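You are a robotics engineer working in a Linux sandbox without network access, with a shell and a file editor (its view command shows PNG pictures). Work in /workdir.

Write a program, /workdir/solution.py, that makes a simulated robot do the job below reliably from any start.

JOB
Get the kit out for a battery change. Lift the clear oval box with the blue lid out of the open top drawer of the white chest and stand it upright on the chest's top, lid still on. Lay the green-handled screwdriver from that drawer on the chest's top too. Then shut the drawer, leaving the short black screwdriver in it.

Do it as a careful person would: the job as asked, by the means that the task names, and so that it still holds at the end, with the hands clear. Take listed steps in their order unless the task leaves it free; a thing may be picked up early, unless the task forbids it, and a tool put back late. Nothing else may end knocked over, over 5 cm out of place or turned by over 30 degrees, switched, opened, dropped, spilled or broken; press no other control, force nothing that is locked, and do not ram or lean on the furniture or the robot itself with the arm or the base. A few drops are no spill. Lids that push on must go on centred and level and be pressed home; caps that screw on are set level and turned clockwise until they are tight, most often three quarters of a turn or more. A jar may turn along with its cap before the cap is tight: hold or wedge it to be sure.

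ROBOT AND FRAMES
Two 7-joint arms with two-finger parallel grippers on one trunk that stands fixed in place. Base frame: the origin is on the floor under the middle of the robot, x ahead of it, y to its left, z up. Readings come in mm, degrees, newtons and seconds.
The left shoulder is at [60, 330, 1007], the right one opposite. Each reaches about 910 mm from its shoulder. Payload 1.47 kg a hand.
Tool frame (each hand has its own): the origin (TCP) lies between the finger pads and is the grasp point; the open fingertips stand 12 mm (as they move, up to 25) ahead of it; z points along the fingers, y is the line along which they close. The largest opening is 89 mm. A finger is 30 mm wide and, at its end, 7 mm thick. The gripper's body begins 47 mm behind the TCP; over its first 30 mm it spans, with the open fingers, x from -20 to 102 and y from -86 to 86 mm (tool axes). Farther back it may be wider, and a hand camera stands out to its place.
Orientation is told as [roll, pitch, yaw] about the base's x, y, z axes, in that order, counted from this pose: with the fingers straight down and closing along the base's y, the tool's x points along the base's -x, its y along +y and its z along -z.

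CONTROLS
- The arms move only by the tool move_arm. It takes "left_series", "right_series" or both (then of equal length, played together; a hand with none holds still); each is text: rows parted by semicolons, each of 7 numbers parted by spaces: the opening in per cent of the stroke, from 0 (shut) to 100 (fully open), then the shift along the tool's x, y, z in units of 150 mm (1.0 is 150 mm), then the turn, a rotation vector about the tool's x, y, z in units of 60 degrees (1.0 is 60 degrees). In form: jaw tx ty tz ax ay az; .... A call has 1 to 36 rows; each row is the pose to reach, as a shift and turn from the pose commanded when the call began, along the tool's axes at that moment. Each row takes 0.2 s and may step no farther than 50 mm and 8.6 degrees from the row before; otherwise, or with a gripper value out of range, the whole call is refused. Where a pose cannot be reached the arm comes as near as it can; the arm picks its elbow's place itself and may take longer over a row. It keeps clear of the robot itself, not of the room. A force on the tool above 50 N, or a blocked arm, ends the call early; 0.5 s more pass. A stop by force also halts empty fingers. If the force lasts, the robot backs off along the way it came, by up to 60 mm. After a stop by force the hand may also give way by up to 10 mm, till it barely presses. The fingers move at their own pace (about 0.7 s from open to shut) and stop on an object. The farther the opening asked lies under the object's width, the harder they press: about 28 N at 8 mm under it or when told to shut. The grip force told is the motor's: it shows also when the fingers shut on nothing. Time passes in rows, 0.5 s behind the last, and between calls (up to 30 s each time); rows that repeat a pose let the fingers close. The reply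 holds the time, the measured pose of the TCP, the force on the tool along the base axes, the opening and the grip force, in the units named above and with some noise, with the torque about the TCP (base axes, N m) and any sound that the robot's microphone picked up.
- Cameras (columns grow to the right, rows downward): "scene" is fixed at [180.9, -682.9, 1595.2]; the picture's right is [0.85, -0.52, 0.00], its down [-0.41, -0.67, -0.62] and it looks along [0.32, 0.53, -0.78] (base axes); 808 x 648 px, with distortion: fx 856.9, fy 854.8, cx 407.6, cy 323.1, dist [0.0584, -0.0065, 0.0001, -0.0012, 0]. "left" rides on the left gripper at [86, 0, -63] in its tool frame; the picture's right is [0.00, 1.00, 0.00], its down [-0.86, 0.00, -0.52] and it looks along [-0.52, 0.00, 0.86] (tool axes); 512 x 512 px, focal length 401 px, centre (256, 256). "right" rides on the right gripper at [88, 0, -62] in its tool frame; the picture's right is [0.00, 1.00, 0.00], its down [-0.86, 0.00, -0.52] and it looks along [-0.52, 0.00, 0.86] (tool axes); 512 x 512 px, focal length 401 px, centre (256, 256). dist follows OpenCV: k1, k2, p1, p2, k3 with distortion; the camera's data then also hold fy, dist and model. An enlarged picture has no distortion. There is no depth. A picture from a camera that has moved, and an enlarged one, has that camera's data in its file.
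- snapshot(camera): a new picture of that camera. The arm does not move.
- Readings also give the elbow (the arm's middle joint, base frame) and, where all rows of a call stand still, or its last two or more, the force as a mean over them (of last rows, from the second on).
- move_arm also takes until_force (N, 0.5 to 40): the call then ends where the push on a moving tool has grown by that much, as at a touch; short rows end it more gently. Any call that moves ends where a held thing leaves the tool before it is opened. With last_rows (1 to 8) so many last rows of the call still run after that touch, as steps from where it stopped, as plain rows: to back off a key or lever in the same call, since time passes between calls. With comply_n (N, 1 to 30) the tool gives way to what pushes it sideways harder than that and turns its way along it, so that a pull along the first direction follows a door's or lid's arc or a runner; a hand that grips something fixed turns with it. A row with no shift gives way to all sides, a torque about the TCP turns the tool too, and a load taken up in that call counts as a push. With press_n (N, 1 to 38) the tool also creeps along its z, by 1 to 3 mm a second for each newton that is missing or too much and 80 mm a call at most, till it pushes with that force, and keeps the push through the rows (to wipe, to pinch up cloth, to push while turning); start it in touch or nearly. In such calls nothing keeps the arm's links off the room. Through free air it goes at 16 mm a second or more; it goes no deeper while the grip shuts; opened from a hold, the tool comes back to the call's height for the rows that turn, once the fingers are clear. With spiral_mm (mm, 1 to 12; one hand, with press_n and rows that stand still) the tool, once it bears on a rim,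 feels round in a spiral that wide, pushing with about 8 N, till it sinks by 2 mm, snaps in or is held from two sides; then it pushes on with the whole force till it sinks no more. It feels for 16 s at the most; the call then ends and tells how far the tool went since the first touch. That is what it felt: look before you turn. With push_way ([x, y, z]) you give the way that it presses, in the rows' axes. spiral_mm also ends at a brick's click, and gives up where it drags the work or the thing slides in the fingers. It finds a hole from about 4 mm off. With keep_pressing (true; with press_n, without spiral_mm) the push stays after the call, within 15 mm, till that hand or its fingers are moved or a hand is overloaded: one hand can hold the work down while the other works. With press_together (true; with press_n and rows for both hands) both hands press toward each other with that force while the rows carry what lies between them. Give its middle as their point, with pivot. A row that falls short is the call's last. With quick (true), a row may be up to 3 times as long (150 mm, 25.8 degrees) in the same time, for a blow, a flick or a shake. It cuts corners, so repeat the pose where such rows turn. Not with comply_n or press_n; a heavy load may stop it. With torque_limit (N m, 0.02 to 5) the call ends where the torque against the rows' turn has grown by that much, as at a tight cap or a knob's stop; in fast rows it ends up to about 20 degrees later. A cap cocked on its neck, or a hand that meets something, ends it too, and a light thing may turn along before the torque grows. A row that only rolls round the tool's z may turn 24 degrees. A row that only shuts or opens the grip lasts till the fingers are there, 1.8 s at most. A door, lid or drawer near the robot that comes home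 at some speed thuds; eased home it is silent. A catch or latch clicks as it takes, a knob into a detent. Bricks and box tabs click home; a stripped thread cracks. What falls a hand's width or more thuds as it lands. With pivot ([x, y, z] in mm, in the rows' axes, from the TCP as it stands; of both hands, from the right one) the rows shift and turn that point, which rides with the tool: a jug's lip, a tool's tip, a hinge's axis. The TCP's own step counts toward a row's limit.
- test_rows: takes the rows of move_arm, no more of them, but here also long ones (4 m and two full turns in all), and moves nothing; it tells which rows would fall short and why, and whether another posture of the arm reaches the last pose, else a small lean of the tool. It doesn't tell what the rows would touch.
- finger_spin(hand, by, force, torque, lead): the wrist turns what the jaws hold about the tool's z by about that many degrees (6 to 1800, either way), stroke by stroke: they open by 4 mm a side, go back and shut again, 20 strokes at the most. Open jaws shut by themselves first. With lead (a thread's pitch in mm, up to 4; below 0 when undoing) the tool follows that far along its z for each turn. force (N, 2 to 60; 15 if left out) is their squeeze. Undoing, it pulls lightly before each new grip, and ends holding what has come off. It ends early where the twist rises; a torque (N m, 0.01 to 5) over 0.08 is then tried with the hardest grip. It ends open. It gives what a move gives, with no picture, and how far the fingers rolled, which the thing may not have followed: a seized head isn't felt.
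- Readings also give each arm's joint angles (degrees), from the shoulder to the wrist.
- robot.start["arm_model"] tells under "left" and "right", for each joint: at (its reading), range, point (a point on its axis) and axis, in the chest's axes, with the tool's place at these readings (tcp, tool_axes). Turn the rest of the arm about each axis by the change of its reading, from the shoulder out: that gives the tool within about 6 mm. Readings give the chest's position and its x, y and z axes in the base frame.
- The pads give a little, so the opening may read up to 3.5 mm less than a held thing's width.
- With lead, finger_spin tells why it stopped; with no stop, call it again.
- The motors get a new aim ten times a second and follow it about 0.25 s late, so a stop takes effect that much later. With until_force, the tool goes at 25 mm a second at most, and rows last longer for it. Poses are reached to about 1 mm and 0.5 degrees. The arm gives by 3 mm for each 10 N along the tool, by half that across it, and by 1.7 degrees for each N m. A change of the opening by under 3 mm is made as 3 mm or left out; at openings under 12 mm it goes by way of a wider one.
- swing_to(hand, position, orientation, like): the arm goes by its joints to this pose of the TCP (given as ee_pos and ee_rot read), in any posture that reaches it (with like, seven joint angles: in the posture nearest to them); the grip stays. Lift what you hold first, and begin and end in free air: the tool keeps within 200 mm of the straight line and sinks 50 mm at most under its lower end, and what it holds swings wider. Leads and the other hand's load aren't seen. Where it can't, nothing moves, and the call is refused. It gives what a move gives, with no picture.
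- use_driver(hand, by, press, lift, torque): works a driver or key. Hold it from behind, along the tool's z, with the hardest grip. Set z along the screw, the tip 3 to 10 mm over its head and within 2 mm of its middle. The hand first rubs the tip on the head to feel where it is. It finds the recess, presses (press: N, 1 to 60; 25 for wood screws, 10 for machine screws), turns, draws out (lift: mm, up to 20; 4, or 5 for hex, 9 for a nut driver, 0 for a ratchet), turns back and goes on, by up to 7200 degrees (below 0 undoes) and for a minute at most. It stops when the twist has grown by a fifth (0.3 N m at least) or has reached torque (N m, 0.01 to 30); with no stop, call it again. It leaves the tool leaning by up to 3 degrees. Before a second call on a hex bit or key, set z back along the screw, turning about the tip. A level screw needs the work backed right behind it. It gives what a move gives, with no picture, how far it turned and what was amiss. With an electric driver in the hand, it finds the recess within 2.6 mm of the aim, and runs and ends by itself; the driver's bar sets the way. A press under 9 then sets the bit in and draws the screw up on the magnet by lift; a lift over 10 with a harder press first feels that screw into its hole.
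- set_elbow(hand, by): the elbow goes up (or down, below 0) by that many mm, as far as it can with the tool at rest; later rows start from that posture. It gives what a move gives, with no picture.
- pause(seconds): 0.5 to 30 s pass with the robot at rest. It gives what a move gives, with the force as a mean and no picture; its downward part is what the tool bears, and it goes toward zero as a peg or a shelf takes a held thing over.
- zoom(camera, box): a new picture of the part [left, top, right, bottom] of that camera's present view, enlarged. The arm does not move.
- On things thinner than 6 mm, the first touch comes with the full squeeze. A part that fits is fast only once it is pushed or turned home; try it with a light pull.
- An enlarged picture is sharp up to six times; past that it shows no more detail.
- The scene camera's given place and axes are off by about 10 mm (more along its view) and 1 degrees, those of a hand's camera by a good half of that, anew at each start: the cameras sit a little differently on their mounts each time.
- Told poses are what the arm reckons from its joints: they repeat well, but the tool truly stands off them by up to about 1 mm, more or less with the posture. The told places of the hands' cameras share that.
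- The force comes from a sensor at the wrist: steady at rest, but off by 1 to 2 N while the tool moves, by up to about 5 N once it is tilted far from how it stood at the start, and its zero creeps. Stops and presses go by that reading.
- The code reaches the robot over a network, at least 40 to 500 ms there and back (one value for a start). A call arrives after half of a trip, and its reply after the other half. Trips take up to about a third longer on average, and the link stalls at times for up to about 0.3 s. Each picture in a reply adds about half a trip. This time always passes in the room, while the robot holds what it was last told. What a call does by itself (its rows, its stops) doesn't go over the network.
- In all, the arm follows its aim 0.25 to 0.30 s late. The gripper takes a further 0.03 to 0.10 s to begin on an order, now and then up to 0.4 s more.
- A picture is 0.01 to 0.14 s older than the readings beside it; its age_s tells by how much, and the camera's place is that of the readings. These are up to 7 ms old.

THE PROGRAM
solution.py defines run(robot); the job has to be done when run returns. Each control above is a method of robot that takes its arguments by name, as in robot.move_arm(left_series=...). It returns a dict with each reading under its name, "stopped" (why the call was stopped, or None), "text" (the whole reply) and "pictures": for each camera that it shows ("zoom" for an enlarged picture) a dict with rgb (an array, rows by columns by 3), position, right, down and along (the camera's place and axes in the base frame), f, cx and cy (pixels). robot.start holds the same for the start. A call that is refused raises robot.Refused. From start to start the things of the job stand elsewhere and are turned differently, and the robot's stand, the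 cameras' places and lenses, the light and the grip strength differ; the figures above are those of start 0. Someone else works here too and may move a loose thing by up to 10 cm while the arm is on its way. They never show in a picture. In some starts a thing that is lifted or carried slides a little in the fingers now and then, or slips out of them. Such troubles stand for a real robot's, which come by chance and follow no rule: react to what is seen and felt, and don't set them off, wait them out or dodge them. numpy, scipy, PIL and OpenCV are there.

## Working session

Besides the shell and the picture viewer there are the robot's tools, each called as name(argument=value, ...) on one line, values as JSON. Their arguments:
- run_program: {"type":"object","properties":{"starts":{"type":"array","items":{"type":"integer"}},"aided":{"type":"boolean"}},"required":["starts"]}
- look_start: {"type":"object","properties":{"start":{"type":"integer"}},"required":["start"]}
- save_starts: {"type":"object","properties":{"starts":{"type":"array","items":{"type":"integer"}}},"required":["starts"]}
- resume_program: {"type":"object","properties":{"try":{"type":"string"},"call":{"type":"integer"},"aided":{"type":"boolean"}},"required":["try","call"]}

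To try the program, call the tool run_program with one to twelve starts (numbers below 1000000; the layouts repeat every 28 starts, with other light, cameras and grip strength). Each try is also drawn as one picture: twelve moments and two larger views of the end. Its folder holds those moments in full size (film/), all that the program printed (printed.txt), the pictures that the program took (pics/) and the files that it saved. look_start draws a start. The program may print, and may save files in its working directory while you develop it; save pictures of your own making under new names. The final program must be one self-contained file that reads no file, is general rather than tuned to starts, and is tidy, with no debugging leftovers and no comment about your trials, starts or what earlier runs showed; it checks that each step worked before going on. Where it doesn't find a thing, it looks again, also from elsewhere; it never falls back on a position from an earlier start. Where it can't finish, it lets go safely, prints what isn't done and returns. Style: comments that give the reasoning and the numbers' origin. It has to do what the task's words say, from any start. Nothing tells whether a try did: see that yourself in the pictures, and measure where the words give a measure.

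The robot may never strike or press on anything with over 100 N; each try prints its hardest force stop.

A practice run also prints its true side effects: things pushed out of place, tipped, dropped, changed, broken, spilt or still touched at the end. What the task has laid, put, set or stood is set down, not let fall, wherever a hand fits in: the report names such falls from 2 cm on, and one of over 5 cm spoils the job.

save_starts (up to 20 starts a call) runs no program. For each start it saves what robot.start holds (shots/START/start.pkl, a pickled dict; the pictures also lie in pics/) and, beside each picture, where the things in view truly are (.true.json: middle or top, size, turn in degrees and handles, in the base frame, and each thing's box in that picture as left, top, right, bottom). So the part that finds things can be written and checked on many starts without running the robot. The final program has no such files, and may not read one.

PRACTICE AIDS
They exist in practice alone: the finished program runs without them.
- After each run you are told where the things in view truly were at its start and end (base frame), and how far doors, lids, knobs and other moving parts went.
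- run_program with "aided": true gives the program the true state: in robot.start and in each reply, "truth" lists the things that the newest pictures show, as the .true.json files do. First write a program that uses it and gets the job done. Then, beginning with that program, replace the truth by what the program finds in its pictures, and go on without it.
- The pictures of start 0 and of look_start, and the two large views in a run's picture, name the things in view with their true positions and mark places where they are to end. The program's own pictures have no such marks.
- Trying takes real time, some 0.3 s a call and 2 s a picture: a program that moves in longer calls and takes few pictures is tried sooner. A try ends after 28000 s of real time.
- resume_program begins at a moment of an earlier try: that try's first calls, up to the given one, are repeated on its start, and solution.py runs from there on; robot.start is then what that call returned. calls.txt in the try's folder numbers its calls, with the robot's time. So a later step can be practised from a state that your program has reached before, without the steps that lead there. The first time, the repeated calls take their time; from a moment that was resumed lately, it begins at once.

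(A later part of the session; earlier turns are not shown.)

View /tmp/s20.png

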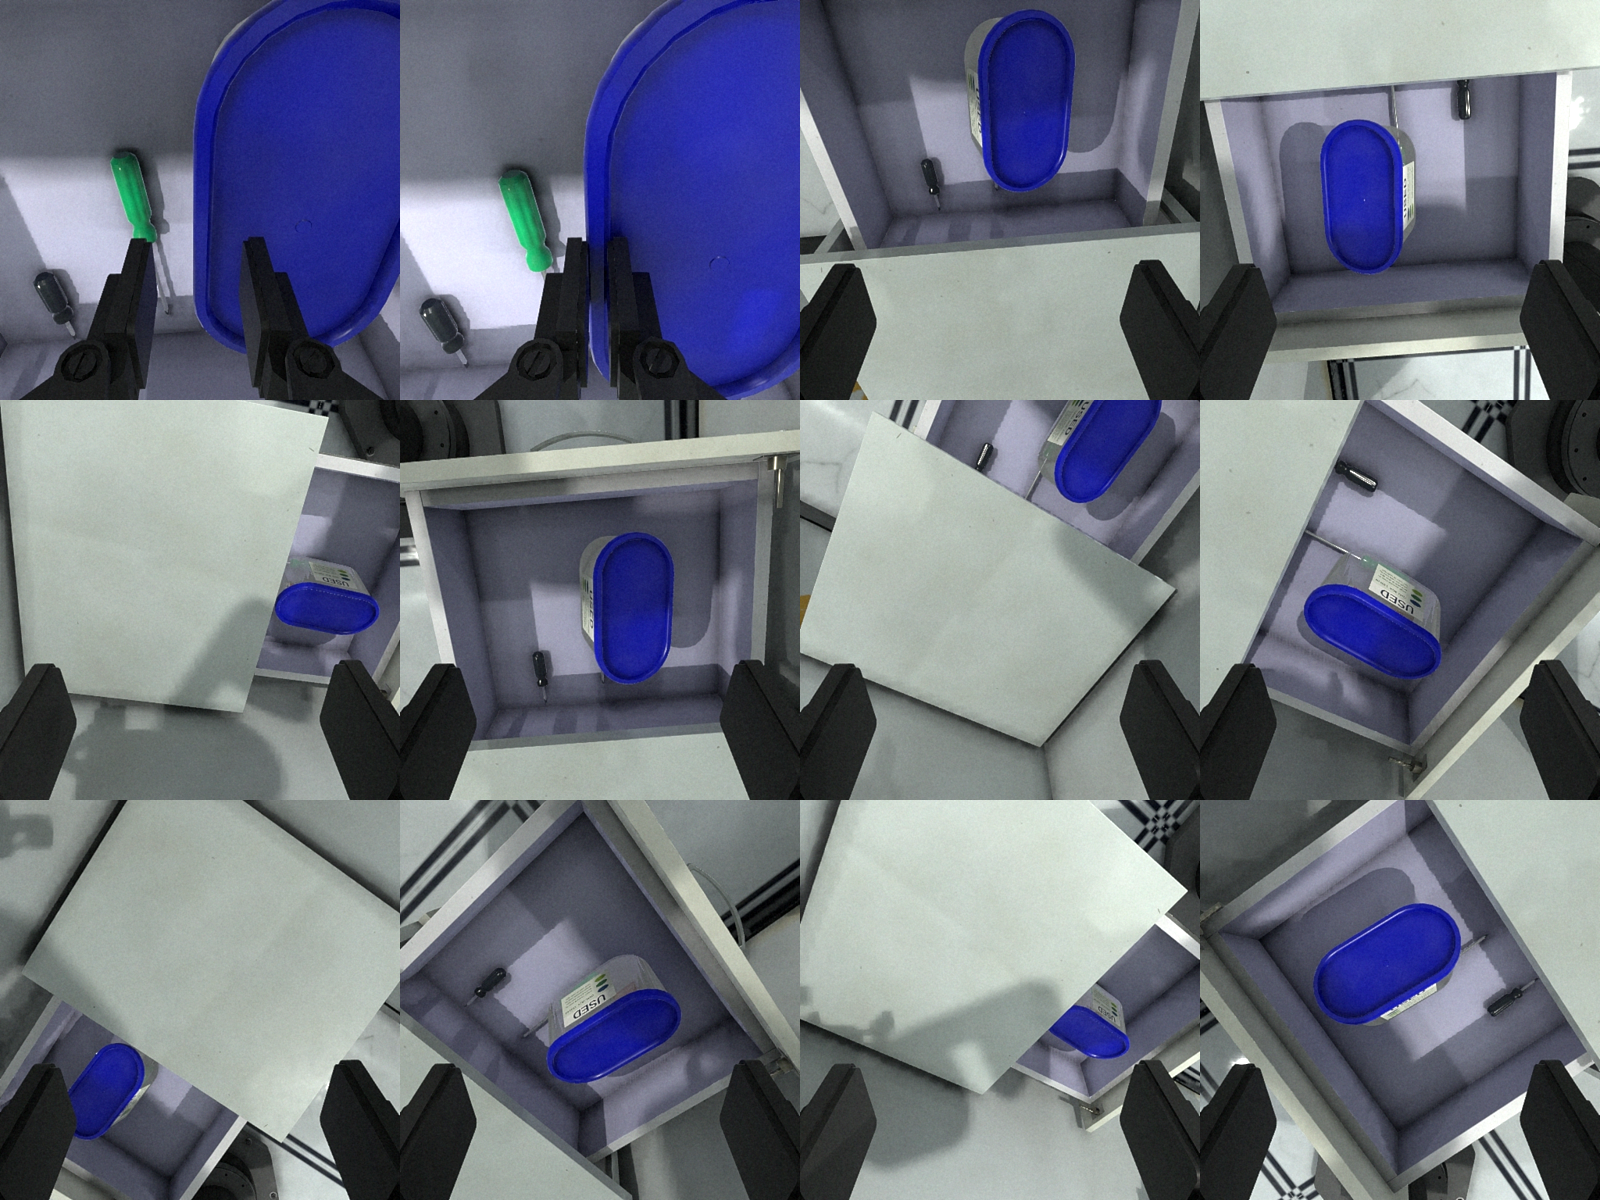

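```bash
cd /workdir && cat src/1_base.py src/2*.py
```

```text
"""Get the battery kit out of the chest's top drawer, then shut the drawer.

1. Both hand cameras survey the chest. Fitting its edges gives its place and,
   with it, how each camera sits on its mount.
2. The box is wider than the jaws open, so it is pinched by the raised rim of
   its lid, halfway along a long side, and stood on the chest's top.
3. The green screwdriver is taken by its handle and laid beside the box. If it
   lies too close to a board for the jaws, it is first raked into the open.
4. Shut fingers push the drawer home by its front.

Every move is first played through on a model of the arms and the furniture.
Each thing is looked at again just before it is gripped and after it is let
go, and a step that has not worked is begun again from a fresh look.

Lengths are in mm, angles in degrees and forces in newtons.
"""
import copy
import functools
import itertools
from collections import namedtuple

import cv2
import numpy as np
from scipy.optimize import least_squares
from scipy.spatial.transform import Rotation

# The chest, as measured in pictures and by touch, in its own frame: the origin
# is on the floor under the middle of its top and x points out of its front.
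BOARD = 18                      # thickness of every board
TOP_X, TOP_Y, TOP_Z = 185, 240, 603     # the top's half sizes and its height
FRONT_Y, FRONT_Z = 238, (401, 583)      # drawer front; shut, it is flush with the top
TRAY_X, TRAY_Y = (-180, 149), 185       # the inside of the shut drawer
TRAY_Z = (425, 532)                     # its floor and the top of its walls
STROKE = 300                    # how far the drawer comes out
WALL_GAP = 8                    # the room's walls run behind it and along its -y side

# The things, measured likewise.
BOX_HEIGHT = 102                # with the lid
LID_RADIUS, LID_STRAIGHT = 51.5, 41.5   # half round ends, this far from its middle
LID_THICK = 11
RIM_WIDTH, RIM_HEIGHT = 7.5, 6
HANDLE_HALF, HANDLE_RADIUS = 39, 9
NECK_AT, TIP_AT = 20, 131       # from the middle of the green handle

JAW_STROKE = 89
X, Y, UP = np.eye(3)
FINGERS_DOWN = np.diag([-1.0, 1.0, -1.0])


class Setback(Exception):
    """A step has not worked; it may be tried again after a fresh look."""


# ---------------------------------------------------------------- geometry

def turn(vector):
    """The matrix of a rotation vector given in degrees."""
    return cv2.Rodrigues(np.radians(np.asarray(vector, float)))[0]


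def turn_vector(matrix):
    return Rotation.from_matrix(matrix).as_rotvec(degrees=True)


def heading_of(vector):
    return np.degrees(np.arctan2(vector[1], vector[0]))


def wrap(angle, period=360):
    return (angle + period / 2) % period - period / 2


def length(vectors):
    return np.linalg.norm(vectors, axis=-1)


def unit(vectors):
    return vectors / length(vectors)[..., None]


class Pose:
    """A place p and axes R (its columns) in the base frame."""

    def __init__(self, p, R):
        self.p, self.R = np.asarray(p, float), R

    def __matmul__(self, other):
        return Pose(self.world(other.p), self.R @ other.R)

    def inverse(self):
        return Pose(-self.p @ self.R, self.R.T)

    def world(self, points):
        return self.p + np.asarray(points, float) @ self.R.T

    def local(self, points):
        return (points - self.p) @ self.R

    def shifted(self, by):
        return Pose(self.p + by, self.R)

    def at_height(self, z):
        return self.shifted(UP * (z - self.p[2]))


def line(start, end, step, degrees=6.0):
    """Evenly spaced poses after start, up to and including end."""
    shift, spin = end.p - start.p, turn_vector(end.R @ start.R.T)
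    count = int(max(length(shift) / step, length(spin) / degrees)) + 1
    return [Pose(start.p + share * shift, turn(share * spin) @ start.R)
            for share in np.arange(1, count + 1) / count]


def polyline(corners, step, degrees=6.0):
    return [pose for a, b in zip(corners, corners[1:]) for pose in line(a, b, step, degrees)]


def outside_oval(points):
    """How far points, in the lid's frame, lie outside its outline."""
    along = np.maximum(np.abs(points[..., 0]) - LID_STRAIGHT, 0)
    return np.hypot(along, points[..., 1]) - LID_RADIUS


def outside_blocks(points, blocks):
    """Signed distance from each point to the nearest block (x, y, z ranges)."""
    beyond = np.maximum(blocks[:, :, 0] - points[:, None], points[:, None] - blocks[:, :, 1])
    return (length(np.maximum(beyond, 0)) + np.minimum(beyond.max(axis=2), 0)).min(axis=1)


class Chest:
    """Where the chest stands, and how far out its top drawer is."""

    def __init__(self, x, y, heading, out):
        self.numbers = np.array([x, y, heading, out], float)
        self.frame = Pose((x, y, 0), turn(UP * heading))
        self.out = out

    def with_drawer(self, out):
        return Chest(*self.numbers[:3], out)

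    def drawer_middle(self):
        """The middle of the part of the drawer that is open to the sky."""
        return self.frame.world([(TOP_X + TRAY_X[1] + self.out) / 2, 0, np.mean(TRAY_Z)])

    def boards(self):
        back, front = np.add(TRAY_X, self.out)
        face, side = TOP_X + self.out, TRAY_Y + BOARD
        body = (-TOP_X, TOP_X - BOARD)
        return np.array([
            [(-TOP_X, TOP_X), (-TOP_Y, TOP_Y), (TOP_Z - BOARD, TOP_Z)],
            [body, (TOP_Y - BOARD, TOP_Y), (0, TOP_Z)],
            [body, (-TOP_Y, BOARD - TOP_Y), (0, TOP_Z)],
            [(face - BOARD, face), (-FRONT_Y, FRONT_Y), FRONT_Z],
            [(back, face), (TRAY_Y, side), TRAY_Z],
            [(back, face), (-side, -TRAY_Y), TRAY_Z],
            [(front, face), (-side, side), TRAY_Z],
            [(back - BOARD, back), (-side, side), TRAY_Z],
            [(back, face), (-side, side), (TRAY_Z[0] - BOARD, TRAY_Z[0])]], float)

    def fittings(self):
        """The drawer's bow handle, and its lock with the pin behind it."""
        face = TOP_X + self.out
        return np.array([[(face, face + 40), (-60, 60), (482, 502)],
                         [(face - 65, face + 8), (-205, -175), (545, 577)]], float)

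    def from_walls(self, points):
        local = self.frame.local(points)
        return np.minimum(local[:, 0] + TOP_X, local[:, 1] + TOP_Y) + WALL_GAP

    def edges(self):
        """Points along the edges that show in pictures, and their directions."""
        front, face = TRAY_X[1] + self.out, TOP_X + self.out
        across = [(TOP_X, TOP_Y, TOP_Z), (TOP_X, TOP_Y, TOP_Z - BOARD),
                  (face, FRONT_Y, FRONT_Z[0]), (face, FRONT_Y, FRONT_Z[1]),
                  (face - BOARD, FRONT_Y, FRONT_Z[1]), (front, TRAY_Y, TRAY_Z[1])]
        ends = [[(x, -y, z), (x, y, z)] for x, y, z in across]
        for side in (-1, 1):
            ends.append([(x, side * TOP_Y, TOP_Z) for x in (-TOP_X, TOP_X)])
            ends.append([(face, side * FRONT_Y, z) for z in FRONT_Z])
            for y in (TRAY_Y, TRAY_Y + BOARD):
                ends.append([(x, side * y, TRAY_Z[1]) for x in (front - 260, front)])
        ends = np.array(ends, float)
        shares = np.linspace(0.05, 0.95, 16)[:, None]
        runs = ends[:, 1] - ends[:, 0]
        points = ends[:, :1] + shares * runs[:, None]
        return points.reshape(-1, 3), np.repeat(unit(runs), len(shares), axis=0)

    def in_sight(self, points, eye):
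        """Which points no board hides from the eye."""
        points = self.frame.local(points)[:, None]
        way = self.frame.local(eye) - points + 1e-9
        boards = self.boards() + [0.5, -0.5]        # a board must not hide its own edges
        a, b = (boards[:, :, 0] - points) / way, (boards[:, :, 1] - points) / way
        enter, leave = np.minimum(a, b).max(axis=2), np.maximum(a, b).min(axis=2)
        return ~((enter < leave) & (leave > 0) & (enter < 1)).any(axis=1)


# ------------------------------------------------------------------ seeing

class View:
    """A hand camera's picture, with the poses of that camera and of the tool."""

    def __init__(self, hand, picture, tool):
        self.hand, self.rgb, self.tool = hand, picture["rgb"], tool
        axes = np.column_stack([picture[key] for key in ("right", "down", "along")])
        self.camera = self.told_camera = Pose(picture["position"], axes)
        self.f, self.centre = picture["f"], np.array([picture["cx"], picture["cy"]])

    def corrected(self, mount_error):
        """The same, with the camera shifted and turned along and about its own axes."""
        view = copy.copy(self)
        view.camera = self.told_camera @ Pose(mount_error[:3], turn(mount_error[3:]))
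        return view

    def project(self, points):
        local = self.camera.local(points)
        return self.centre + self.f * local[..., :2] / np.maximum(local[..., 2:], 1)

    def rays(self, pixels):
        flat = (pixels - self.centre) / self.f
        return np.concatenate([flat, np.ones_like(flat[..., :1])], axis=-1) @ self.camera.R.T

    def on_level(self, pixels, z):
        rays = self.rays(pixels)
        return self.camera.p + rays * (z - self.camera.p[2]) / np.minimum(rays[..., 2:], -0.01)

    def shows(self, pixels):
        """In the picture, and off its lower corners, where the open fingers stand."""
        share = pixels / self.rgb.shape[1::-1]
        fingers = (share[..., 1] > 0.6) & (np.abs(share[..., 0] - 0.5) > 0.24)
        return (np.abs(share - 0.5) < 0.48).all(axis=-1) & ~fingers

    def contrast(self):
        """Log colours: a step in them is the same in bright and in dim light."""
        return cv2.GaussianBlur(np.log(self.rgb.astype(np.float32) + 15), (0, 0), 0.8)

    def tint(self, channel):
        """The share by which one colour channel exceeds both others."""
        smooth = cv2.GaussianBlur(self.rgb.astype(np.float32), (0, 0), 1.0)
        others = np.delete(smooth, channel, axis=2).max(axis=2)
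        return (smooth[..., channel] - others) / (smooth[..., channel] + 15)


def sample(image, pixels):
    table = pixels.reshape(len(pixels), -1, 2).astype(np.float32)
    values = cv2.remap(image, table, None, cv2.INTER_LINEAR, borderMode=cv2.BORDER_REPLICATE)
    return values.reshape(pixels.shape[:-1] + image.shape[2:])


def grid(xs, ys, z=0.0):
    """Points with x along the first index and y along the second."""
    return np.stack(np.broadcast_arrays(xs[:, None], ys[None, :], z), axis=-1)


def blobs(mask, least):
    """Outlines of the mask's patches of at least that many pixels, largest first."""
    mask = cv2.morphologyEx(mask.astype(np.uint8), cv2.MORPH_OPEN, np.ones((3, 3), np.uint8))
    mask = cv2.morphologyEx(mask, cv2.MORPH_CLOSE, np.ones((5, 5), np.uint8))
    outlines = cv2.findContours(mask, cv2.RETR_EXTERNAL, cv2.CHAIN_APPROX_NONE)[0]
    outlines = sorted(outlines, key=cv2.contourArea, reverse=True)
    return [outline[:, 0] for outline in outlines if cv2.contourArea(outline) >= least]


def level_slopes(view, points):
    """The picture's colour steps along both axes of a level grid of points."""
    pixels = view.project(points)
    flat = cv2.GaussianBlur(sample(view.contrast(), pixels), (0, 0), 1.0)
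    return [slope * view.shows(pixels)[..., None] for slope in np.gradient(flat, axis=(0, 1))]


def search_chest(views):
    """The chest's rough place, sought all over the arms' reach."""
    cell = 5.0
    span = np.arange(-750, 750, cell)
    middle = np.array([550.0, 0, 0])

    # A level edge keeps its direction on any level plane, so the strongest
    # directions there give the heading but for quarter turns.
    votes = np.zeros(90)
    for view in views:
        dx, dy = level_slopes(view, middle + grid(span, span, TOP_Z))
        angles = np.round(np.degrees(np.arctan2(dy, dx))).astype(int) % 90
        votes += np.bincount(angles.ravel(), np.minimum(dx ** 2 + dy ** 2, 0.01).ravel(), 90)
    votes = sum(np.roll(votes, k) * (3 - abs(k)) for k in range(-2, 3))
    peaks = [a for a in np.argsort(-votes) if votes[a] >= max(votes[a - 1], votes[(a + 1) % 90])]

    points, directions = Chest(0, 0, 0, STROKE).edges()
    best_score, best = -np.inf, None
    for heading in np.add.outer(peaks[:2], [0, 90, 180, 270]).ravel():
        frame = Pose(middle, turn(UP * heading))
        score = np.zeros((len(span), len(span)), np.float32)
        for view, z in itertools.product(views, (TOP_Z, FRONT_Z[1], TRAY_Z[1])):
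            steps = [length(s) for s in level_slopes(view, frame.world(grid(span, span, z)))]
            for axis in (0, 1):
                # Capped, so that the floor's black lines count no more than a pale edge.
                evidence = np.clip(steps[1 - axis] - 2 * steps[axis], 0, 0.04)
                for point in points[(points[:, 2] == z) & (directions[:, axis] == 1)]:
                    score += np.roll(evidence, -np.round(point[:2] / cell).astype(int), (0, 1))
        if score.max() > best_score:
            i, j = np.unravel_index(score.argmax(), score.shape)
            best_score = score.max()
            best = Chest(*frame.world([span[i], span[j], 0])[:2], heading, STROKE)
    return best


class EdgeProbe:
    """A picture's colour steps across the chest's edges, up to 36 pixels to either side."""

    def __init__(self, view, chest):
        points, directions = chest.edges()
        places = chest.frame.world(points)
        pixels = view.project(places)
        along = unit(view.project(chest.frame.world(points + directions)) - pixels + 1e-9)
        normals = along[:, ::-1] * [1, -1]
        offsets = np.arange(-37.5, 37.6, 0.5)
        patches = (pixels[:, None, None] + offsets[:, None, None] * normals[:, None, None]
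                   + np.arange(-7, 8)[:, None] * along[:, None, None])
        profiles = sample(view.contrast(), patches).mean(axis=2)
        steps = length(profiles[:, 4:] - profiles[:, :-4])
        self.which = np.flatnonzero(view.shows(pixels) & chest.in_sight(places, view.camera.p))
        # Only a step's peak counts, and only as far as it stands out of the grain.
        grain = np.median(steps[self.which]) if len(self.which) else 0
        steps = np.maximum(steps - 2.5 * grain, 0)
        peaks = steps[:, 1:-1] >= np.maximum(steps[:, 2:], steps[:, :-2])
        self.pixels, self.normals = pixels[self.which], normals[self.which]
        self.offsets, self.steps = offsets[3:-3], (steps[:, 1:-1] * peaks)[self.which]

    def predict(self, view, places):
        """The offsets at which the edge points would show if they stood at these places."""
        return ((view.project(places[self.which]) - self.pixels) * self.normals).sum(axis=1)

    def match(self, expected, within):
        """Which edge points have a step near the offset expected, and the steps' offsets."""
        steps = self.steps * (np.abs(self.offsets - np.reshape(expected, (-1, 1))) <= within)
        return steps.max(axis=1) > 0, self.offsets[steps.argmax(axis=1)]

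    def align(self, view, chest):
        """The offsets for the small shift and turn that brings the most edges onto steps.

        All are tried, as a board's two edges are easily taken for each other.
        """
        places = chest.frame.world(chest.edges()[0])
        spin = np.cross(UP, places - chest.drawer_middle()) * np.radians(1)
        slopes = np.array([self.predict(view, places + move) for move in (X, Y, UP, spin)])
        aside = np.arange(-26, 27, 2)
        trials = np.array(list(itertools.product(
            aside, aside, np.arange(-15, 16, 5), np.arange(-2.1, 2.2, 0.7))))
        bell = np.exp(-np.subtract.outer(self.offsets, self.offsets) ** 2 / 8)
        evidence = (np.minimum(self.steps, 0.25)[:, None] * bell).max(axis=2)
        score = np.zeros(len(trials))
        for slope, row in zip(slopes.T, evidence):
            score += np.interp(trials @ slope, self.offsets, row, 0, 0)
        return trials[score.argmax()] @ slopes


def edge_agreement(views, chest):
    """The share of the chest's edge points that show where they should."""
    found = np.concatenate([EdgeProbe(view, chest).match(0, 1.5)[0] for view in views])
    return found.sum() / max(len(found), 50)


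def see_fingertips(views):
    """The places and pixels of the open fingertips' far inner corners in a hand's first view."""
    # The black fingers stay dark in all of a hand's pictures, while what is behind them changes.
    brightest = np.max([view.contrast().max(axis=2) for view in views], axis=0)
    view, span = views[0], np.arange(-70, 71.0)
    shifts = grid(span, span)[..., :2]
    places, pixels = [], []
    for side in (-1, 1):
        corner = np.array([-16, side * 45, 12])
        edges = [corner + way * far for way in (X, -UP) for far in range(4, 25, 2)]
        inward = np.array([-2 * side, 0])
        score = sum(sample(brightest, pixel + shifts + inward)
                    - sample(brightest, pixel + shifts - inward)
                    for pixel in view.project(view.tool.world(edges)))
        places.append(view.tool.world(corner))
        pixels.append(view.project(places[-1]) + shifts.reshape(-1, 2)[score.argmax()])
    return np.array(places), np.array(pixels)


def fit_chest(views, chest):
    """Refine the chest's place together with the errors of both cameras' mounts.

    The chest far off and the fingertips close by tell a mount's turn from its shift.
    """
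    spread = np.tile([6, 6, 9, 0.6, 0.6, 0.6], 2)       # as the robot's data give them
    hands = [[view for view in views if view.hand == hand] for hand in ("left", "right")]
    tips = [(views.index(own[0]), *see_fingertips(own)) for own in hands if len(own) > 1]

    def unpack(numbers):
        errors = {"left": numbers[4:10], "right": numbers[10:]}
        return Chest(*numbers[:4]), errors, [view.corrected(errors[view.hand]) for view in views]

    def misfit(numbers, probes, matches, wide):
        trial, _, corrected = unpack(numbers)
        places = trial.frame.world(trial.edges()[0])
        gaps = np.concatenate([(probe.predict(view, places) - offsets)[found] for
                               view, probe, (found, offsets) in zip(corrected, probes, matches)])
        tip_gaps = np.ravel([corrected[i].project(at) - pixels for i, at, pixels in tips])
        # Wide gaps are false matches, and weigh no more for being wider.
        return np.concatenate([wide * np.tanh(gaps / wide), 2 * tip_gaps, numbers[4:] / spread,
                               (numbers[:4] - chest.numbers) / 20])

    numbers = np.concatenate([chest.numbers, np.zeros(12)])
    told = unpack(numbers)[2]
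    probes = [EdgeProbe(view, chest) for view in told]
    aligned = [probe.align(view, chest) for view, probe in zip(told, probes)]
    matches = [probe.match(offsets, 3) for probe, offsets in zip(probes, aligned)]
    for wide in (20, 3, 2):
        numbers = least_squares(misfit, numbers, args=(probes, matches, wide), x_scale="jac").x
        fitted, errors, corrected = unpack(numbers)
        probes = [EdgeProbe(view, fitted) for view in corrected]
        matches = [probe.match(0, 3) for probe in probes]
    return fitted, errors, edge_agreement(corrected, fitted)


def supports(chest, point, level):
    """Whether the chest's top, or the drawer's floor, lies under the point."""
    x, y, _ = chest.frame.local(point)
    if level == TOP_Z:
        return abs(x) < TOP_X and abs(y) < TOP_Y
    return TRAY_X[0] < x - chest.out < TRAY_X[1] and abs(y) < TRAY_Y


def fit_lid(view, pixels, guess, height_spread):
    """Fit the upright box to pixels on its lid's outline; gives its pose and their gaps."""
    rays = view.rays(pixels)
    depths = BOX_HEIGHT - np.array([1.0, LID_THICK])[:, None, None]     # its top edge is rounded

    def pose_of(numbers):
        return Pose(guess.p + numbers[:3], turn(UP * numbers[3]) @ guess.R)

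    def gaps(numbers):
        pose = pose_of(numbers)
        eye, ways = pose.local(view.camera.p), rays @ pose.R
        return outside_oval(eye + ways * (depths - eye[2]) / ways[:, 2:]).min(axis=0)

    def misfit(numbers, scale):
        # Blue can end inside the outline, where something hides the lid, but not outside it.
        gap = gaps(numbers) / scale
        return np.append(np.where(gap > 0, gap, np.tanh(gap)), numbers[2] / height_spread)

    numbers = np.zeros(4)
    for scale in (8.0, 1.5):
        numbers = least_squares(misfit, numbers, args=(scale,), max_nfev=30).x
    return pose_of(numbers), gaps(numbers)


def see_box(view, chest, glimpse=False):
    """The pose of the middle of the standing box's foot (x along it), or None.

    Most of the lid must show, or a toppled box could pass. From close by, a glimpse will do.
    """
    # The lid's tint is 0.55 and more, that of the drawer's lilac lining under 0.25.
    blue = (view.tint(2) > 0.42).astype(np.uint8)
    pixels = np.concatenate([np.empty((0, 2)), *blobs(blue, 300)])[::3]
    rim = pixels[((pixels > 3) & (pixels < np.array(blue.shape[::-1]) - 4)).all(axis=1)]
    face = grid(np.arange(-90, 91, 10), np.arange(-45, 46, 10), BOX_HEIGHT)
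    face = face[outside_oval(face) < 0]
    best_count, best = 0, None
    for level in (TRAY_Z[0], TOP_Z):
        if len(rim) < 30 or view.camera.p[2] < level + BOX_HEIGHT + 50:
            continue
        flat = view.on_level(pixels, level + BOX_HEIGHT)[:, :2].astype(np.float32)
        middle, _, angle = cv2.minAreaRect(flat)
        for heading in angle + np.arange(0, 180, 45):
            pose, gaps = fit_lid(view, rim, Pose((*middle, level), turn(UP * heading)), 2)
            # The lid's size tells its height within 8 mm. Above that, it rests on a screwdriver.
            if abs(pose.p[2] - level) < 8:
                pose, gaps = fit_lid(view, rim, pose.at_height(level), 0.01)
            fits = np.abs(gaps) < 2.5
            # It takes 30 mm each of a straight side and of a round end to fix its place and turn.
            along = np.abs(pose.local(view.on_level(rim[fits], pose.p[2] + BOX_HEIGHT))[:, 0])
            bands = np.unique((along - LID_STRAIGHT) // 5)
            fixed = min((bands < 0).sum(), (bands >= 0).sum()) >= 6
            spots = view.project(pose.world(face))
            shown = min((sample(blue, spots) * view.shows(spots)).mean(), fits.mean())
            if (fits.sum() > best_count and fixed and shown > (0.2 if glimpse else 0.6)
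                    and (gaps > 3).mean() < 0.02 and -8 < pose.p[2] - level < 22
                    and supports(chest, pose.p, level)):
                best_count, best = fits.sum(), pose
    return best


def tip_evidence(view, pose):
    """How much, from 0 to 2, speaks for the tip lying on the +x side of a handle at that pose."""
    # The shaft shows as a ridge, light or dark, right behind the handle.
    strip = grid(HANDLE_HALF + np.arange(5, 24), np.arange(-7, 7.1, 0.5))
    pixels = view.project(pose.world(strip))
    grey = cv2.blur(sample(view.contrast(), pixels).mean(axis=2), (1, 3))
    left, right = grey[:, 7:-7] - grey[:, :-14], grey[:, 7:-7] - grey[:, 14:]
    ridge = np.sqrt(np.maximum(left * right, 0)).max(axis=1) * view.shows(pixels[:, 14])
    # The handle's neck, on the same side, shows as a notch in its outline.
    waist = grid(NECK_AT + np.arange(-12, 13), np.arange(-14, 14, 0.25))
    tint = sample(view.tint(1), view.project(pose.world(waist)))
    green = tint > np.percentile(tint, 85) / 2
    width = (28 - (green.argmax(axis=1) + green[:, ::-1].argmax(axis=1)) / 4) * green.any(axis=1)
    filled = np.minimum(np.maximum.accumulate(width), np.maximum.accumulate(width[::-1])[::-1])
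    # The ridge stands out by about 0.3 and the notch is 1.6 mm deep on average.
    # Both are capped, so that a glint elsewhere can't outvote the other sign.
    return np.tanh(np.median(ridge) / 0.1) + np.tanh(np.mean(filled - width))


def see_driver(view, chest, glimpse=False):
    """The pose of the middle of the green handle (x toward the tip), or None.

    A glimpse may leave it in doubt which way round it lies.
    """
    # The handle's tint is about 0.35, but shade and glare pale parts of it to
    # 0.1, as much as a green cast gives the white boards. So it is outlined at
    # several tints, and the outline that comes nearest to its size is taken.
    tint = view.tint(1)
    best_misfit, best = 1, None
    for outline in (found for least in (0.2, 0.14, 0.08) for found in blobs(tint > least, 120)):
        patch = cv2.fillPoly(np.zeros(tint.shape, np.uint8), [outline], 1) > 0
        if np.percentile(tint[patch], 75) < 0.17:
            continue
        for level in (TRAY_Z[0], TOP_Z):
            if view.camera.p[2] < level + 50:
                continue
            points = view.on_level(np.argwhere(patch)[:, ::-1], level + HANDLE_RADIUS)
            axis = np.linalg.eigh(np.cov(points[:, :2].T))[1][:, 1]
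            rough = Pose(points.mean(axis=0), turn(UP * heading_of(axis)))
            low, high = np.percentile(rough.local(points), [0.3, 99.7], axis=0)
            middle = rough.world((low + high) / 2)
            # Only on the level where it lies does the whole handle come out at its
            # true size. Seen at a slant, its end faces and its flank add to that.
            eye = rough.local(view.camera.p)
            expected = np.array([2 * HANDLE_HALF + 10 * abs(eye[0] / eye[2]),
                                 2 * HANDLE_RADIUS * np.hypot(1, eye[1] / eye[2])])
            misfit = length(((high - low)[:2] - expected) / (10, 6))
            if (misfit < best_misfit and supports(chest, middle, level)
                    and chest.in_sight(middle[None], view.camera.p)[0]):
                best_misfit, best = misfit, Pose(middle, rough.R)
    if not best:
        return None
    reverse = Pose(best.p, turn(UP * 180) @ best.R)
    lead = tip_evidence(view, best) - tip_evidence(view, reverse)
    if abs(lead) < 0.6 and not glimpse:
        return None
    return best if lead > 0 else reverse
```

```bash
cd /workdir && cat src/3*.py src/4*.py
```

```text
# -------------------------------------------------------------------- arms

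def tip_reach(opening):
    """How far the fingertips stand ahead of the TCP: each finger swings on a 55 mm link."""
    return np.sqrt(55 ** 2 - (opening / 2 - 9) ** 2) - 30


def frame_points(sections):
    """Points on a body given by its rectangular sections (z, x from, x to, y from, y to)."""
    points = []
    for near, far in zip(sections, sections[1:]):
        for z, x0, x1, y0, y1 in np.linspace(near, far, int(abs(far[0] - near[0]) / 12) + 2):
            points += itertools.product((x0, x1), np.linspace(y0, y1, 2 + int((y1 - y0) / 30)), [z])
    return np.unique(points, axis=0)


@functools.cache
def hand_points(opening):
    """The hand's outline in tool axes, as measured in the other hand's pictures."""
    pad, tip = opening / 2, tip_reach(opening)
    openings = (0, 29, 53, 89)
    knuckle_y = np.interp(opening, openings, (52, 65, 75, 86))
    knuckle_z = np.interp(opening, openings, (-39, -45, -52, -68))
    finger = frame_points([(tip, -16, 16, pad, pad + 7), (tip - 12, -16, 16, pad, pad + 14),
                           (tip - 40, -16, 16, pad, pad + 19),
                           (knuckle_z, -8, 8, knuckle_y - 10, knuckle_y),
                           (knuckle_z - 20, -8, 8, 42, 55)])
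    body = frame_points([(-46, -22, 22, -52, 52), (-140, -30, 30, -46, 46)])
    back = frame_points([(-80, -58, -30, -17, 17), (-120, -58, -30, -17, 17)])
    camera = frame_points([(-63, 92, 100, -14, 14), (-82, 72, 110, -14, 14),
                           (-100, 60, 86, -14, 14)])
    return np.vstack([finger, finger * [1, -1, 1], body, back, camera])


class Arm:
    """One arm: a model of it, its latest readings and its moves."""

    def __init__(self, robot, name, readings):
        self.robot, self.name, self.readings = robot, name, readings
        self.side = 1 if name == "left" else -1
        self.opening = JAW_STROKE
        self.mount_error = np.zeros(6)
        model = robot.start["arm_model"][name]
        trunk = Pose(robot.start["chest position"], np.transpose(robot.start["chest axes"]))
        self.zero, self.limits = np.array(model["at"]), np.array(model["range"])
        self.points = trunk.world(model["point"])
        self.axes = unit(np.array(model["axis"]) @ trunk.R.T)
        self.tool = trunk @ Pose(model["tcp"], np.transpose(model["tool_axes"]))
        self.shoulder = self.points[0]
        view = View(name, robot.start["pictures"][name], self.pose)
        self.camera = view.tool.inverse() @ view.camera

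    @property
    def pose(self):
        angles = Rotation.from_euler("xyz", self.readings[self.name + "_ee_rot"], degrees=True)
        return Pose(self.readings[self.name + "_ee_pos"], angles.as_matrix() @ FINGERS_DOWN)

    @property
    def joints(self):
        return np.array(self.readings[self.name + "_joint angles"])

    @property
    def width(self):
        return self.readings[self.name + "_gripper_width"]

    @property
    def holds(self):
        return self.opening == 0 and self.width > 2

    def forward(self, joints):
        """The tool's pose, and each joint's point and axis."""
        link, points, axes = Pose(np.zeros(3), np.eye(3)), [], []
        for point, axis, angle in zip(self.points, self.axes, joints - self.zero):
            points.append(link.world(point))
            axes.append(link.R @ axis)
            R = link.R @ turn(axis * angle)
            link = Pose(points[-1] - R @ point, R)
        return link @ self.tool, np.array(points), np.array(axes)

    def solve(self, pose, joints):
        """The joints that reach the pose with the least motion, as the arm picks them, or None."""
        lever = 300         # so many mm weigh as much as a radian
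        for _ in range(25):
            tool, points, axes = self.forward(joints)
            error = np.append((pose.p - tool.p) / lever, cv2.Rodrigues(pose.R @ tool.R.T)[0])
            if length(error) < 0.002:
                return joints
            jacobian = np.vstack([np.cross(axes, tool.p - points).T / lever, axes.T])
            change = jacobian.T @ np.linalg.solve(jacobian @ jacobian.T + 0.001 * np.eye(6), error)
            joints = joints + np.degrees(change) * min(1, 0.4 / np.abs(change).max())
        return None

    def at_ease(self, joints):
        """Off the joints' ends, where the arm throws its elbow about, and not quite stretched."""
        return (joints is not None and joints[3] > 36       # the elbow is straight at 23
                and (np.abs(joints[:, None] - self.limits) > 7).all()
                and (self.limits[:, 0] < joints).all() and (joints < self.limits[:, 1]).all())

    def slack(self, pose):
        """How much farther the arm could reach: a quick test before solving.

        The wrist is 247 behind the TCP and 76 to one side; from there to
        the shoulder the arm spans 649, and 643 while it is at ease.
        """
        x, y, z = pose.local(self.shoulder).T
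        return 643 - np.hypot(np.hypot(x, y) - 76, z + 247)

    def posture(self, pose):
        """Joints for the pose with the elbow up, or None."""
        joints = np.array([0, 15, 0, 120, 0, 45, 0.0])
        joints[0] = heading_of(pose.world(-247 * UP) - self.shoulder) * self.axes[0, 2]
        tool, _, axes = self.forward(joints)
        joints[6] = turn_vector(pose.R @ tool.R.T) @ axes[6]
        joints = self.solve(pose, joints)
        if joints is not None:
            joints[6] = wrap(joints[6])
        return joints if self.at_ease(joints) else None

    def link_balls(self, joints):
        """Middles and radii of balls that cover the arm from the elbow on; the last is the hand."""
        tool, points, _ = self.forward(joints)
        wrist = tool.world([-250 * UP, -200 * UP, -150 * UP, (20, 0, -60)])
        return (np.vstack([np.linspace(points[3], points[4], 5), wrist]),
                np.array([95, 95, 90, 85, 85, 52, 52, 56, 100]))

    def call(self, control, **arguments):
        """Run a control and keep its readings; gives why it stopped early, or None."""
        try:
            reply = control(**arguments)
        except self.robot.Refused as refusal:
            raise Setback(f"the {self.name} arm refused a move: {refusal}") from None
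        self.readings.update(reply)
        return reply["stopped"]

    def move(self, poses, **options):
        """Go through the poses, 0.2 s for each; gives why the move stopped early, or None."""
        for first in range(0, len(poses), 36):
            origin = self.pose.inverse()
            steps = [origin @ pose for pose in poses[first:first + 36]]
            rows = [[100 * self.opening / JAW_STROKE, *(step.p / 150), *(turn_vector(step.R) / 60)]
                    for step in steps]
            series = "; ".join(" ".join(f"{number:.5f}" for number in row) for row in rows)
            stopped = self.call(self.robot.move_arm, **{self.name + "_series": series}, **options)
            if stopped:
                return stopped
        return None

    def go(self, *corners, step=20, degrees=6.0, **options):
        """Go through the corners in straight lines, and make sure of arriving."""
        stopped = self.move(polyline([self.pose, *corners], step, degrees), **options)
        if stopped or length(self.pose.p - corners[-1].p) > 8:
            raise Setback(f"the {self.name} hand didn't arrive: {stopped or 'it fell short'}")

    def creep(self, *corners):
        """Go slowly between the boards, ready to stop at a touch."""
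        self.go(*corners, step=5, until_force=8)

    def touch(self, way, force, step=1.0):
        """Feel along the way; gives whether something was met.

        A stop comes 0.3 s late: at 1 mm a row, that adds 5 N at most along the tool.
        """
        start = self.pose
        return bool(self.move(line(start, start.shifted(way), step), until_force=force))

    def lower(self, z, force, step=1.5):
        return self.touch(UP * (z - self.pose.p[2]), force, step)

    def set_jaws(self, opening):
        self.opening = opening
        self.move([self.pose] * 3)

    def swing(self, pose, joints):
        angles = Rotation.from_matrix(pose.R @ FINGERS_DOWN).as_euler("xyz", degrees=True)
        stopped = self.call(self.robot.swing_to, hand=self.name, position=pose.p.tolist(),
                            orientation=angles.tolist(), like=joints.tolist())
        if stopped:
            raise Setback(f"the {self.name} arm's swing was stopped: {stopped}")

    def look(self):
        picture = self.robot.snapshot(camera=self.name)["pictures"][self.name]
        return View(self.name, picture, self.pose).corrected(self.mount_error)

    def open_look(self):
        """A look with the fingers out of the way."""
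        if self.opening != JAW_STROKE:
            self.set_jaws(JAW_STROKE)
        return self.look()


# -------------------------------------------------------------- the things

# The hand's pose in a thing's frame as it takes it and as it sets it down.
# The lower the cost, the better the hold.
Grip = namedtuple("Grip", "cost taking setting")


class Box:
    name = "the oval box"
    see = staticmethod(see_box)
    rest = 0                # height of its frame over what it rests on
    period = 180            # it looks the same after half a turn
    opening = 32            # leaves 12 mm on each side of the rim
    held = (3.5, 11)        # jaw widths that mean that the rim is held
    best_place = (50, -70)  # on the top, in the chest's frame
    margins = (20, 70)      # from the top's edges: the least, and plenty
    outline = np.array([(end * (LID_STRAIGHT + LID_RADIUS * np.cos(a)), LID_RADIUS * np.sin(a), z)
                        for end in (-1, 1) for a in np.linspace(-np.pi / 2, np.pi / 2, 9)
                        for z in (0, BOX_HEIGHT)])

    @staticmethod
    def distance(points):
        half = BOX_HEIGHT / 2
        return np.maximum(outside_oval(points), np.abs(points[..., 2] - half) - half)

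    @staticmethod
    def grips():
        """One fingertip stands on the sunken lid; the other comes from outside the rim."""
        tip = Pose(-UP * tip_reach(Box.opening), np.eye(3))
        for along, side, half in itertools.product((0, -12, 12, -24, 24), (-1, 1), (0, 180)):
            pinch = (along, side * (LID_RADIUS - RIM_WIDTH / 2), BOX_HEIGHT - RIM_HEIGHT)
            upright = turn(UP * half) @ FINGERS_DOWN
            # The box hangs about 4 degrees askew; leaning the hand as much levels it.
            leaning = turn(-X * side * 4) @ upright
            yield Grip(3 * abs(along), Pose(pinch, upright) @ tip, Pose(pinch, leaning) @ tip)


class Driver:
    name = "the green screwdriver"
    see = staticmethod(see_driver)
    rest = HANDLE_RADIUS
    period = 360
    opening = 30            # leaves 6 mm on each side; wider, the knuckles meet the drawer's walls
    held = (11, 22)
    best_place = (40, 120)
    margins = (30, 90)
    outline = np.array([(x, y, -HANDLE_RADIUS) for x in np.linspace(-HANDLE_HALF, TIP_AT, 8)
                        for y in (-HANDLE_RADIUS, HANDLE_RADIUS)])

    @staticmethod
    def distance(points):
        nearest = np.clip(points[..., :1], -HANDLE_HALF, TIP_AT) * X
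        return length(points - nearest) - HANDLE_RADIUS

    @staticmethod
    def grips():
        """Across the handle, best by the neck, where it balances; leaning if a board is near."""
        def hand(along, half, lean, roll):
            R = turn(X * roll) @ turn(Y * lean) @ turn(UP * half) @ FINGERS_DOWN
            corner = -X * np.sign(R[2, 0]) * min(abs(lean) / 3, 12)     # the part that reaches down
            pose = Pose(X * along, R) @ Pose(-corner - UP * tip_reach(Driver.opening), np.eye(3))
            sink = pose.world(hand_points(Driver.opening))[:, 2].min() + HANDLE_RADIUS
            way = turn(X * roll) @ UP
            return pose.shifted(-way * sink / way[2])                   # till a fingertip touches

        for along, half, lean, roll in itertools.product(
                (10, -5, 26, -22), (0, 180), range(-36, 37, 12), range(-15, 16, 5)):
            yield Grip(abs(along - 10) + abs(lean) + 0.5 * roll ** 2,
                       hand(along, half, lean, roll), hand(along, half, lean, 0))
```

```bash
cd /workdir && cat src/5*.py
```

```text
# ---------------------------------------------------------------- planning

TRAVEL_Z = 800      # a swing may sink by 50 and still clear the box on the chest's top
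NEAR = 28           # the last look is taken from this far short of the grip
LIFT = 28           # clears a screwdriver below, and the overhang of the top above
LEAST_ROOM = 4      # between hand and boards: the error of a place that is seen
HEADROOM = 32       # things are carried low over the top, so that one that slips doesn't fall far

# way: the hand's poses from free air to NEAR short of its work. entry and joints: the
# arm's joints in free air and at the work. room: the hand's least clearance.
Approach = namedtuple("Approach", "arm opening way entry joints room")
# way: the hand's poses from just off the drawer's floor to over the setting on the top.
Transfer = namedtuple("Transfer", "cost grip approach way setting")


def park_pose(arm):
    """Near its shoulder, out of the other arm's way, the camera toward the work."""
    return Pose((320, arm.side * 270, 900), turn(UP * -55 * arm.side) @ FINGERS_DOWN)


def edge_on(point, toward, lean, spin, leading=-UP):
    """The shut hand, leaning toward a side, with its fingertips' leading edge on a point."""
    R = turn(UP * heading_of(toward)) @ turn(Y * lean) @ turn(UP * spin) @ FINGERS_DOWN
    edges = (np.array([16 * X, -16 * X, 7 * Y, -7 * Y]) + tip_reach(0) * UP) @ R.T
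    return Pose(point - edges[np.argmax(edges @ leading)], R)


class Planner:
    """What is known of the room, and the moves that it allows."""

    def __init__(self, arms):
        self.arms = arms
        self.chest = None
        self.things = {}        # where each was last seen
        self.parked = {arm: arm.link_balls(arm.posture(park_pose(arm))) for arm in arms}

    def clearance(self, points, ignore=None):
        """The points' least distance from the chest, the walls and the things."""
        chest = self.chest
        blocks = np.vstack([chest.boards(), chest.fittings()])
        return min(outside_blocks(chest.frame.local(points), blocks).min(),
                   chest.from_walls(points).min() - 10,
                   *(kind.distance(pose.local(points)).min() - 5
                     for kind, pose in self.things.items() if kind is not ignore))

    def hand_clearance(self, poses, opening, ignore=None):
        points = hand_points(opening)
        return min(self.clearance(pose.world(points), ignore) for pose in poses)

    def links_clear(self, arm, joints):
        middles, radii = arm.link_balls(joints)
        others, other_radii = next(balls for a, balls in self.parked.items() if a is not arm)
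        chest = self.chest
        room = np.minimum(chest.from_walls(middles) - 15,
                          outside_blocks(chest.frame.local(middles), chest.boards()))
        # Against the furniture, the hand is tested by its true outline instead.
        return ((room > radii)[:-1].all()
                and (length(middles[:, None] - others) > radii[:, None] + other_radii).all())

    def follow(self, arm, joints, corners):
        """The joints after straight moves through the corners, or None if the arm can't."""
        for pose in polyline(corners, 40, 12):
            joints = arm.solve(pose, joints)
            if not (arm.at_ease(joints) and self.links_clear(arm, joints)):
                return None
        return joints

    def swing_clear(self, arm, start, end):
        between = np.linspace(start, end, 2 + int(np.abs(end - start).max() / 10))[1:]
        return (all(self.links_clear(arm, joints) for joints in between)
                and self.hand_clearance([arm.forward(j)[0] for j in between], JAW_STROKE) > 10)

    def entry(self, arm, pose):
        """Joints for a pose in free air that the arm can swing to from its park, or None."""
        joints = arm.posture(pose) if arm.slack(pose) > 0 else None
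        if joints is not None and self.swing_clear(arm, arm.posture(park_pose(arm)), joints):
            return joints
        return None

    def viewpoints(self, arm, target):
        """Poses whose camera looks down at the target, from opposite sides in turn."""
        outward = heading_of(target - arm.shoulder)
        tilt = np.degrees(np.arccos(arm.camera.R[2, 2]))
        for aside, slant in zip((90, -90, 35, -35, 150, 60, -60), (14, 14, 25, 25, 5, 35, 35)):
            R = turn(UP * (outward - arm.side * aside)) @ FINGERS_DOWN @ turn(Y * (tilt - slant))
            along = R @ arm.camera.R[:, 2]
            pose = Pose(target - R @ arm.camera.p, R)
            # From 430 mm off, the picture takes in the whole drawer.
            pose = pose.shifted(along * min(-430, (TRAVEL_Z - pose.p[2]) / along[2]))
            joints = self.entry(arm, pose)
            if joints is not None:
                yield pose, joints

    def edge_margin(self, kind, pose):
        """How far the whole thing lies inside the edges of the chest's top."""
        local = self.chest.frame.local(pose.world(kind.outline))
        return ([TOP_X, TOP_Y] - np.abs(local[:, :2])).min()

    def into_the_open(self, kind, pose):
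        """The shift that takes a thing in the drawer out from under the top and off the walls."""
        if pose.p[2] > TRAY_Z[1]:
            return np.zeros(3)
        chest = self.chest
        local = chest.frame.local(pose.world(kind.outline))[:, :2]
        least = np.array([TOP_X, -TRAY_Y]) - local.min(axis=0)
        most = np.array([TRAY_X[1] + chest.out, TRAY_Y]) - local.max(axis=0)
        room = np.minimum((most - least) / 2, kind.margins[1])
        return chest.frame.R[:, :2] @ np.clip(0, least + room, most - room)

    def places(self, kind, pose):
        """Free places on the top: for each turn of the thing, its poses there and their costs."""
        frame = self.chest.frame
        spots = grid(np.arange(-147, TOP_X, 10), np.arange(-200, 201, 20), TOP_Z + kind.rest)
        spots = spots.reshape(-1, 3)
        for angle in range(0, 360, 15):
            R = turn(UP * angle)
            outlines = spots[:, None] + kind.outline @ R.T
            margin = ([TOP_X, TOP_Y] - np.abs(outlines[..., :2])).min(axis=(1, 2))
            gap = np.full(len(spots), np.inf)
            for other, at in self.things.items():
                if other is not kind:
                    distances = other.distance(at.local(frame.world(outlines)))
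                    gap = np.minimum(gap, distances.min(axis=1))
            spin = wrap(heading_of(frame.R @ R[:, 0]) - heading_of(pose.R[:, 0]))
            # Each keeps to its own end of the top, so that the arms reach a place for both.
            cost = (np.maximum(kind.margins[1] - margin, 0) + np.maximum(60 - gap, 0)
                    + (abs(spin) + length(spots[:, :2] - kind.best_place)) / 6)
            free = (margin >= kind.margins[0]) & (gap > 35)
            if abs(spin) < 165 and free.any():
                yield spin, frame @ Pose(spots[free], R), cost[free]

    def settings(self, arm, joints, grip, places):
        """The hand's poses at the places that seem within reach from there, best first."""
        hand, _, axes = arm.forward(joints)
        found = []
        for spin, poses, costs in places:
            hands = poses @ grip.setting
            slack = arm.slack(hands)
            sweep = heading_of((hands.p - arm.shoulder).T) - heading_of(hand.p - arm.shoulder)
            roll = joints[6] + np.sign(axes[6, 2]) * (spin - sweep)
            found += [(costs[i] + max(20 - slack[i], 0), spin, Pose(hands.p[i], hands.R))
                      for i in np.flatnonzero((slack > 0) & (np.abs(roll) < 175))]
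        offered = []
        for cost, spin, setting in sorted(found, key=lambda entry: entry[0]):
            # What is close to a pose that didn't do won't do either.
            if all(length(setting.p - p) + abs(spin - s) > 40 for s, p in offered):
                offered.append((spin, setting.p))
                yield cost, setting

    def approach(self, arm, kind, opening, working, aside):
        """The way from free air to a working pose, coming down that far aside of it, or None."""
        near = working.shifted(-NEAR * working.R[:, 2])
        way = [near.shifted(aside).at_height(TRAVEL_Z), near.shifted(aside + 10 * UP), near]
        # The fingertips are meant to touch down, so the hand is tested short of that.
        if (arm.slack(working) < 0
                or self.hand_clearance([working.shifted(5 * UP)], opening, kind) < LEAST_ROOM):
            return None
        room = self.hand_clearance(polyline([*way, working.shifted(15 * UP)], 12), opening, kind)
        entry = self.entry(arm, way[0]) if room >= LEAST_ROOM else None
        joints = None if entry is None else self.follow(arm, entry, [*way, working])
        return None if joints is None else Approach(arm, opening, way, entry, joints, room)

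    def plan_with(self, arm, kind, pose, grip, places):
        """The best transfer with that arm and grip, or None."""
        taking, aside = pose @ grip.taking, self.into_the_open(kind, pose)
        approach = self.approach(arm, kind, kind.opening, taking, aside)
        if not approach:
            return None
        lift = [taking.shifted(LIFT * UP), taking.shifted(LIFT * UP + aside)]
        clear = lift[-1].at_height(TOP_Z + kind.rest + HEADROOM + grip.taking.p[2])
        room = self.hand_clearance(polyline([*lift, clear], 12), kind.opening, kind)
        joints = self.follow(arm, approach.joints, [taking, *lift, clear])
        if room < LEAST_ROOM or joints is None:
            return None
        best, hold_cost = None, grip.cost + 4 * max(14 - min(room, approach.room), 0)
        for place_cost, setting in itertools.islice(self.settings(arm, joints, grip, places), 12):
            # Where the box bars the low way, the screwdriver goes over it.
            for rise in (0, BOX_HEIGHT - 10):
                cost = hold_cost + place_cost + rise / 2
                if best and best.cost <= cost:
                    continue
                raised, over = clear.shifted(rise * UP), setting.shifted((HEADROOM + rise) * UP)
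                path = [raised, over, setting.shifted(15 * UP), setting.at_height(TRAVEL_Z)]
                load = [hand @ grip.setting.inverse() for hand in line(raised, over, 15)]
                if (self.clearance(np.vstack([at.world(kind.outline) for at in load]), kind) > 8
                        and self.hand_clearance(polyline(path, 15), kind.opening, kind) > 8
                        and self.follow(arm, joints, [clear, *path]) is not None):
                    best = Transfer(cost, grip, approach, [*lift, raised, over], setting)
        return best

    def plan_transfer(self, kind, pose, grips):
        """The best way to bring the thing onto the top, or None."""
        places, best = list(self.places(kind, pose)), None
        for grip in sorted(grips, key=lambda grip: grip.cost):
            # A worse hold is worth no more than half of what it might gain otherwise.
            if best and grip.cost > (best.cost + best.grip.cost) / 2:
                break
            for arm in self.arms:
                plan = self.plan_with(arm, kind, pose, grip, places)
                if plan and (not best or plan.cost < best.cost):
                    best = plan
        return best

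    def plan_rake(self, pose):
        """An approach, the pose that hooks the screwdriver's handle and the pull; or None."""
        across = pose.R[:, 1] * np.sign((self.chest.drawer_middle() - pose.p) @ pose.R[:, 1])
        aside, pull = self.into_the_open(Driver, pose), 45 * across
        for beyond, lean, along, quarter, arm in itertools.product(
                (14, 7, 0, -5), (15, 28, 40), (0, -25, 30), (0, 90, 180, 270), self.arms):
            # The fingertips' edge goes behind the handle or, for want of room, onto it.
            height = np.sqrt(max(HANDLE_RADIUS ** 2 - beyond ** 2, 0))
            hook = edge_on(pose.world((along, 0, height)) - beyond * across, across, lean, quarter)
            approach = self.approach(arm, Driver, 0, hook, aside)
            if not approach:
                continue
            path = [hook, hook.shifted(pull), hook.shifted(pull + LIFT * UP), approach.way[1]]
            if (self.hand_clearance(polyline(path, 12), 0, Driver) >= LEAST_ROOM
                    and self.follow(arm, approach.joints, path) is not None):
                return approach, hook, pull
        return None

    def pushes(self):
        """Approaches to the drawer's front, each with the hand's pose when that is home."""
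        frame = self.chest.frame
        outward = frame.R[:, 0]
        afterwards = copy.copy(self)
        afterwards.chest = self.chest.with_drawer(0)
        for half, lean, y, arm in itertools.product(
                (180, 0), (20, 30, 45), (0, 50, -50, 100, -100, 150, -140), self.arms):
            # The fingertips meet the front between its handle and its upper edge.
            spot = frame.world((TOP_X, y, FRONT_Z[1] - 40))
            home = edge_on(spot, outward, lean, half, leading=-outward)
            before, away = home.shifted(outward * (self.chest.out + 15)), home.shifted(outward * 60)
            approach = self.approach(arm, None, 0, before, np.zeros(3))
            path = [before, home.shifted(-12 * outward), away, away.at_height(TRAVEL_Z)]
            if (approach and afterwards.hand_clearance([home.shifted(10 * outward)], 0) > 8
                    and self.follow(arm, approach.joints, path) is not None):
                yield approach, home
```

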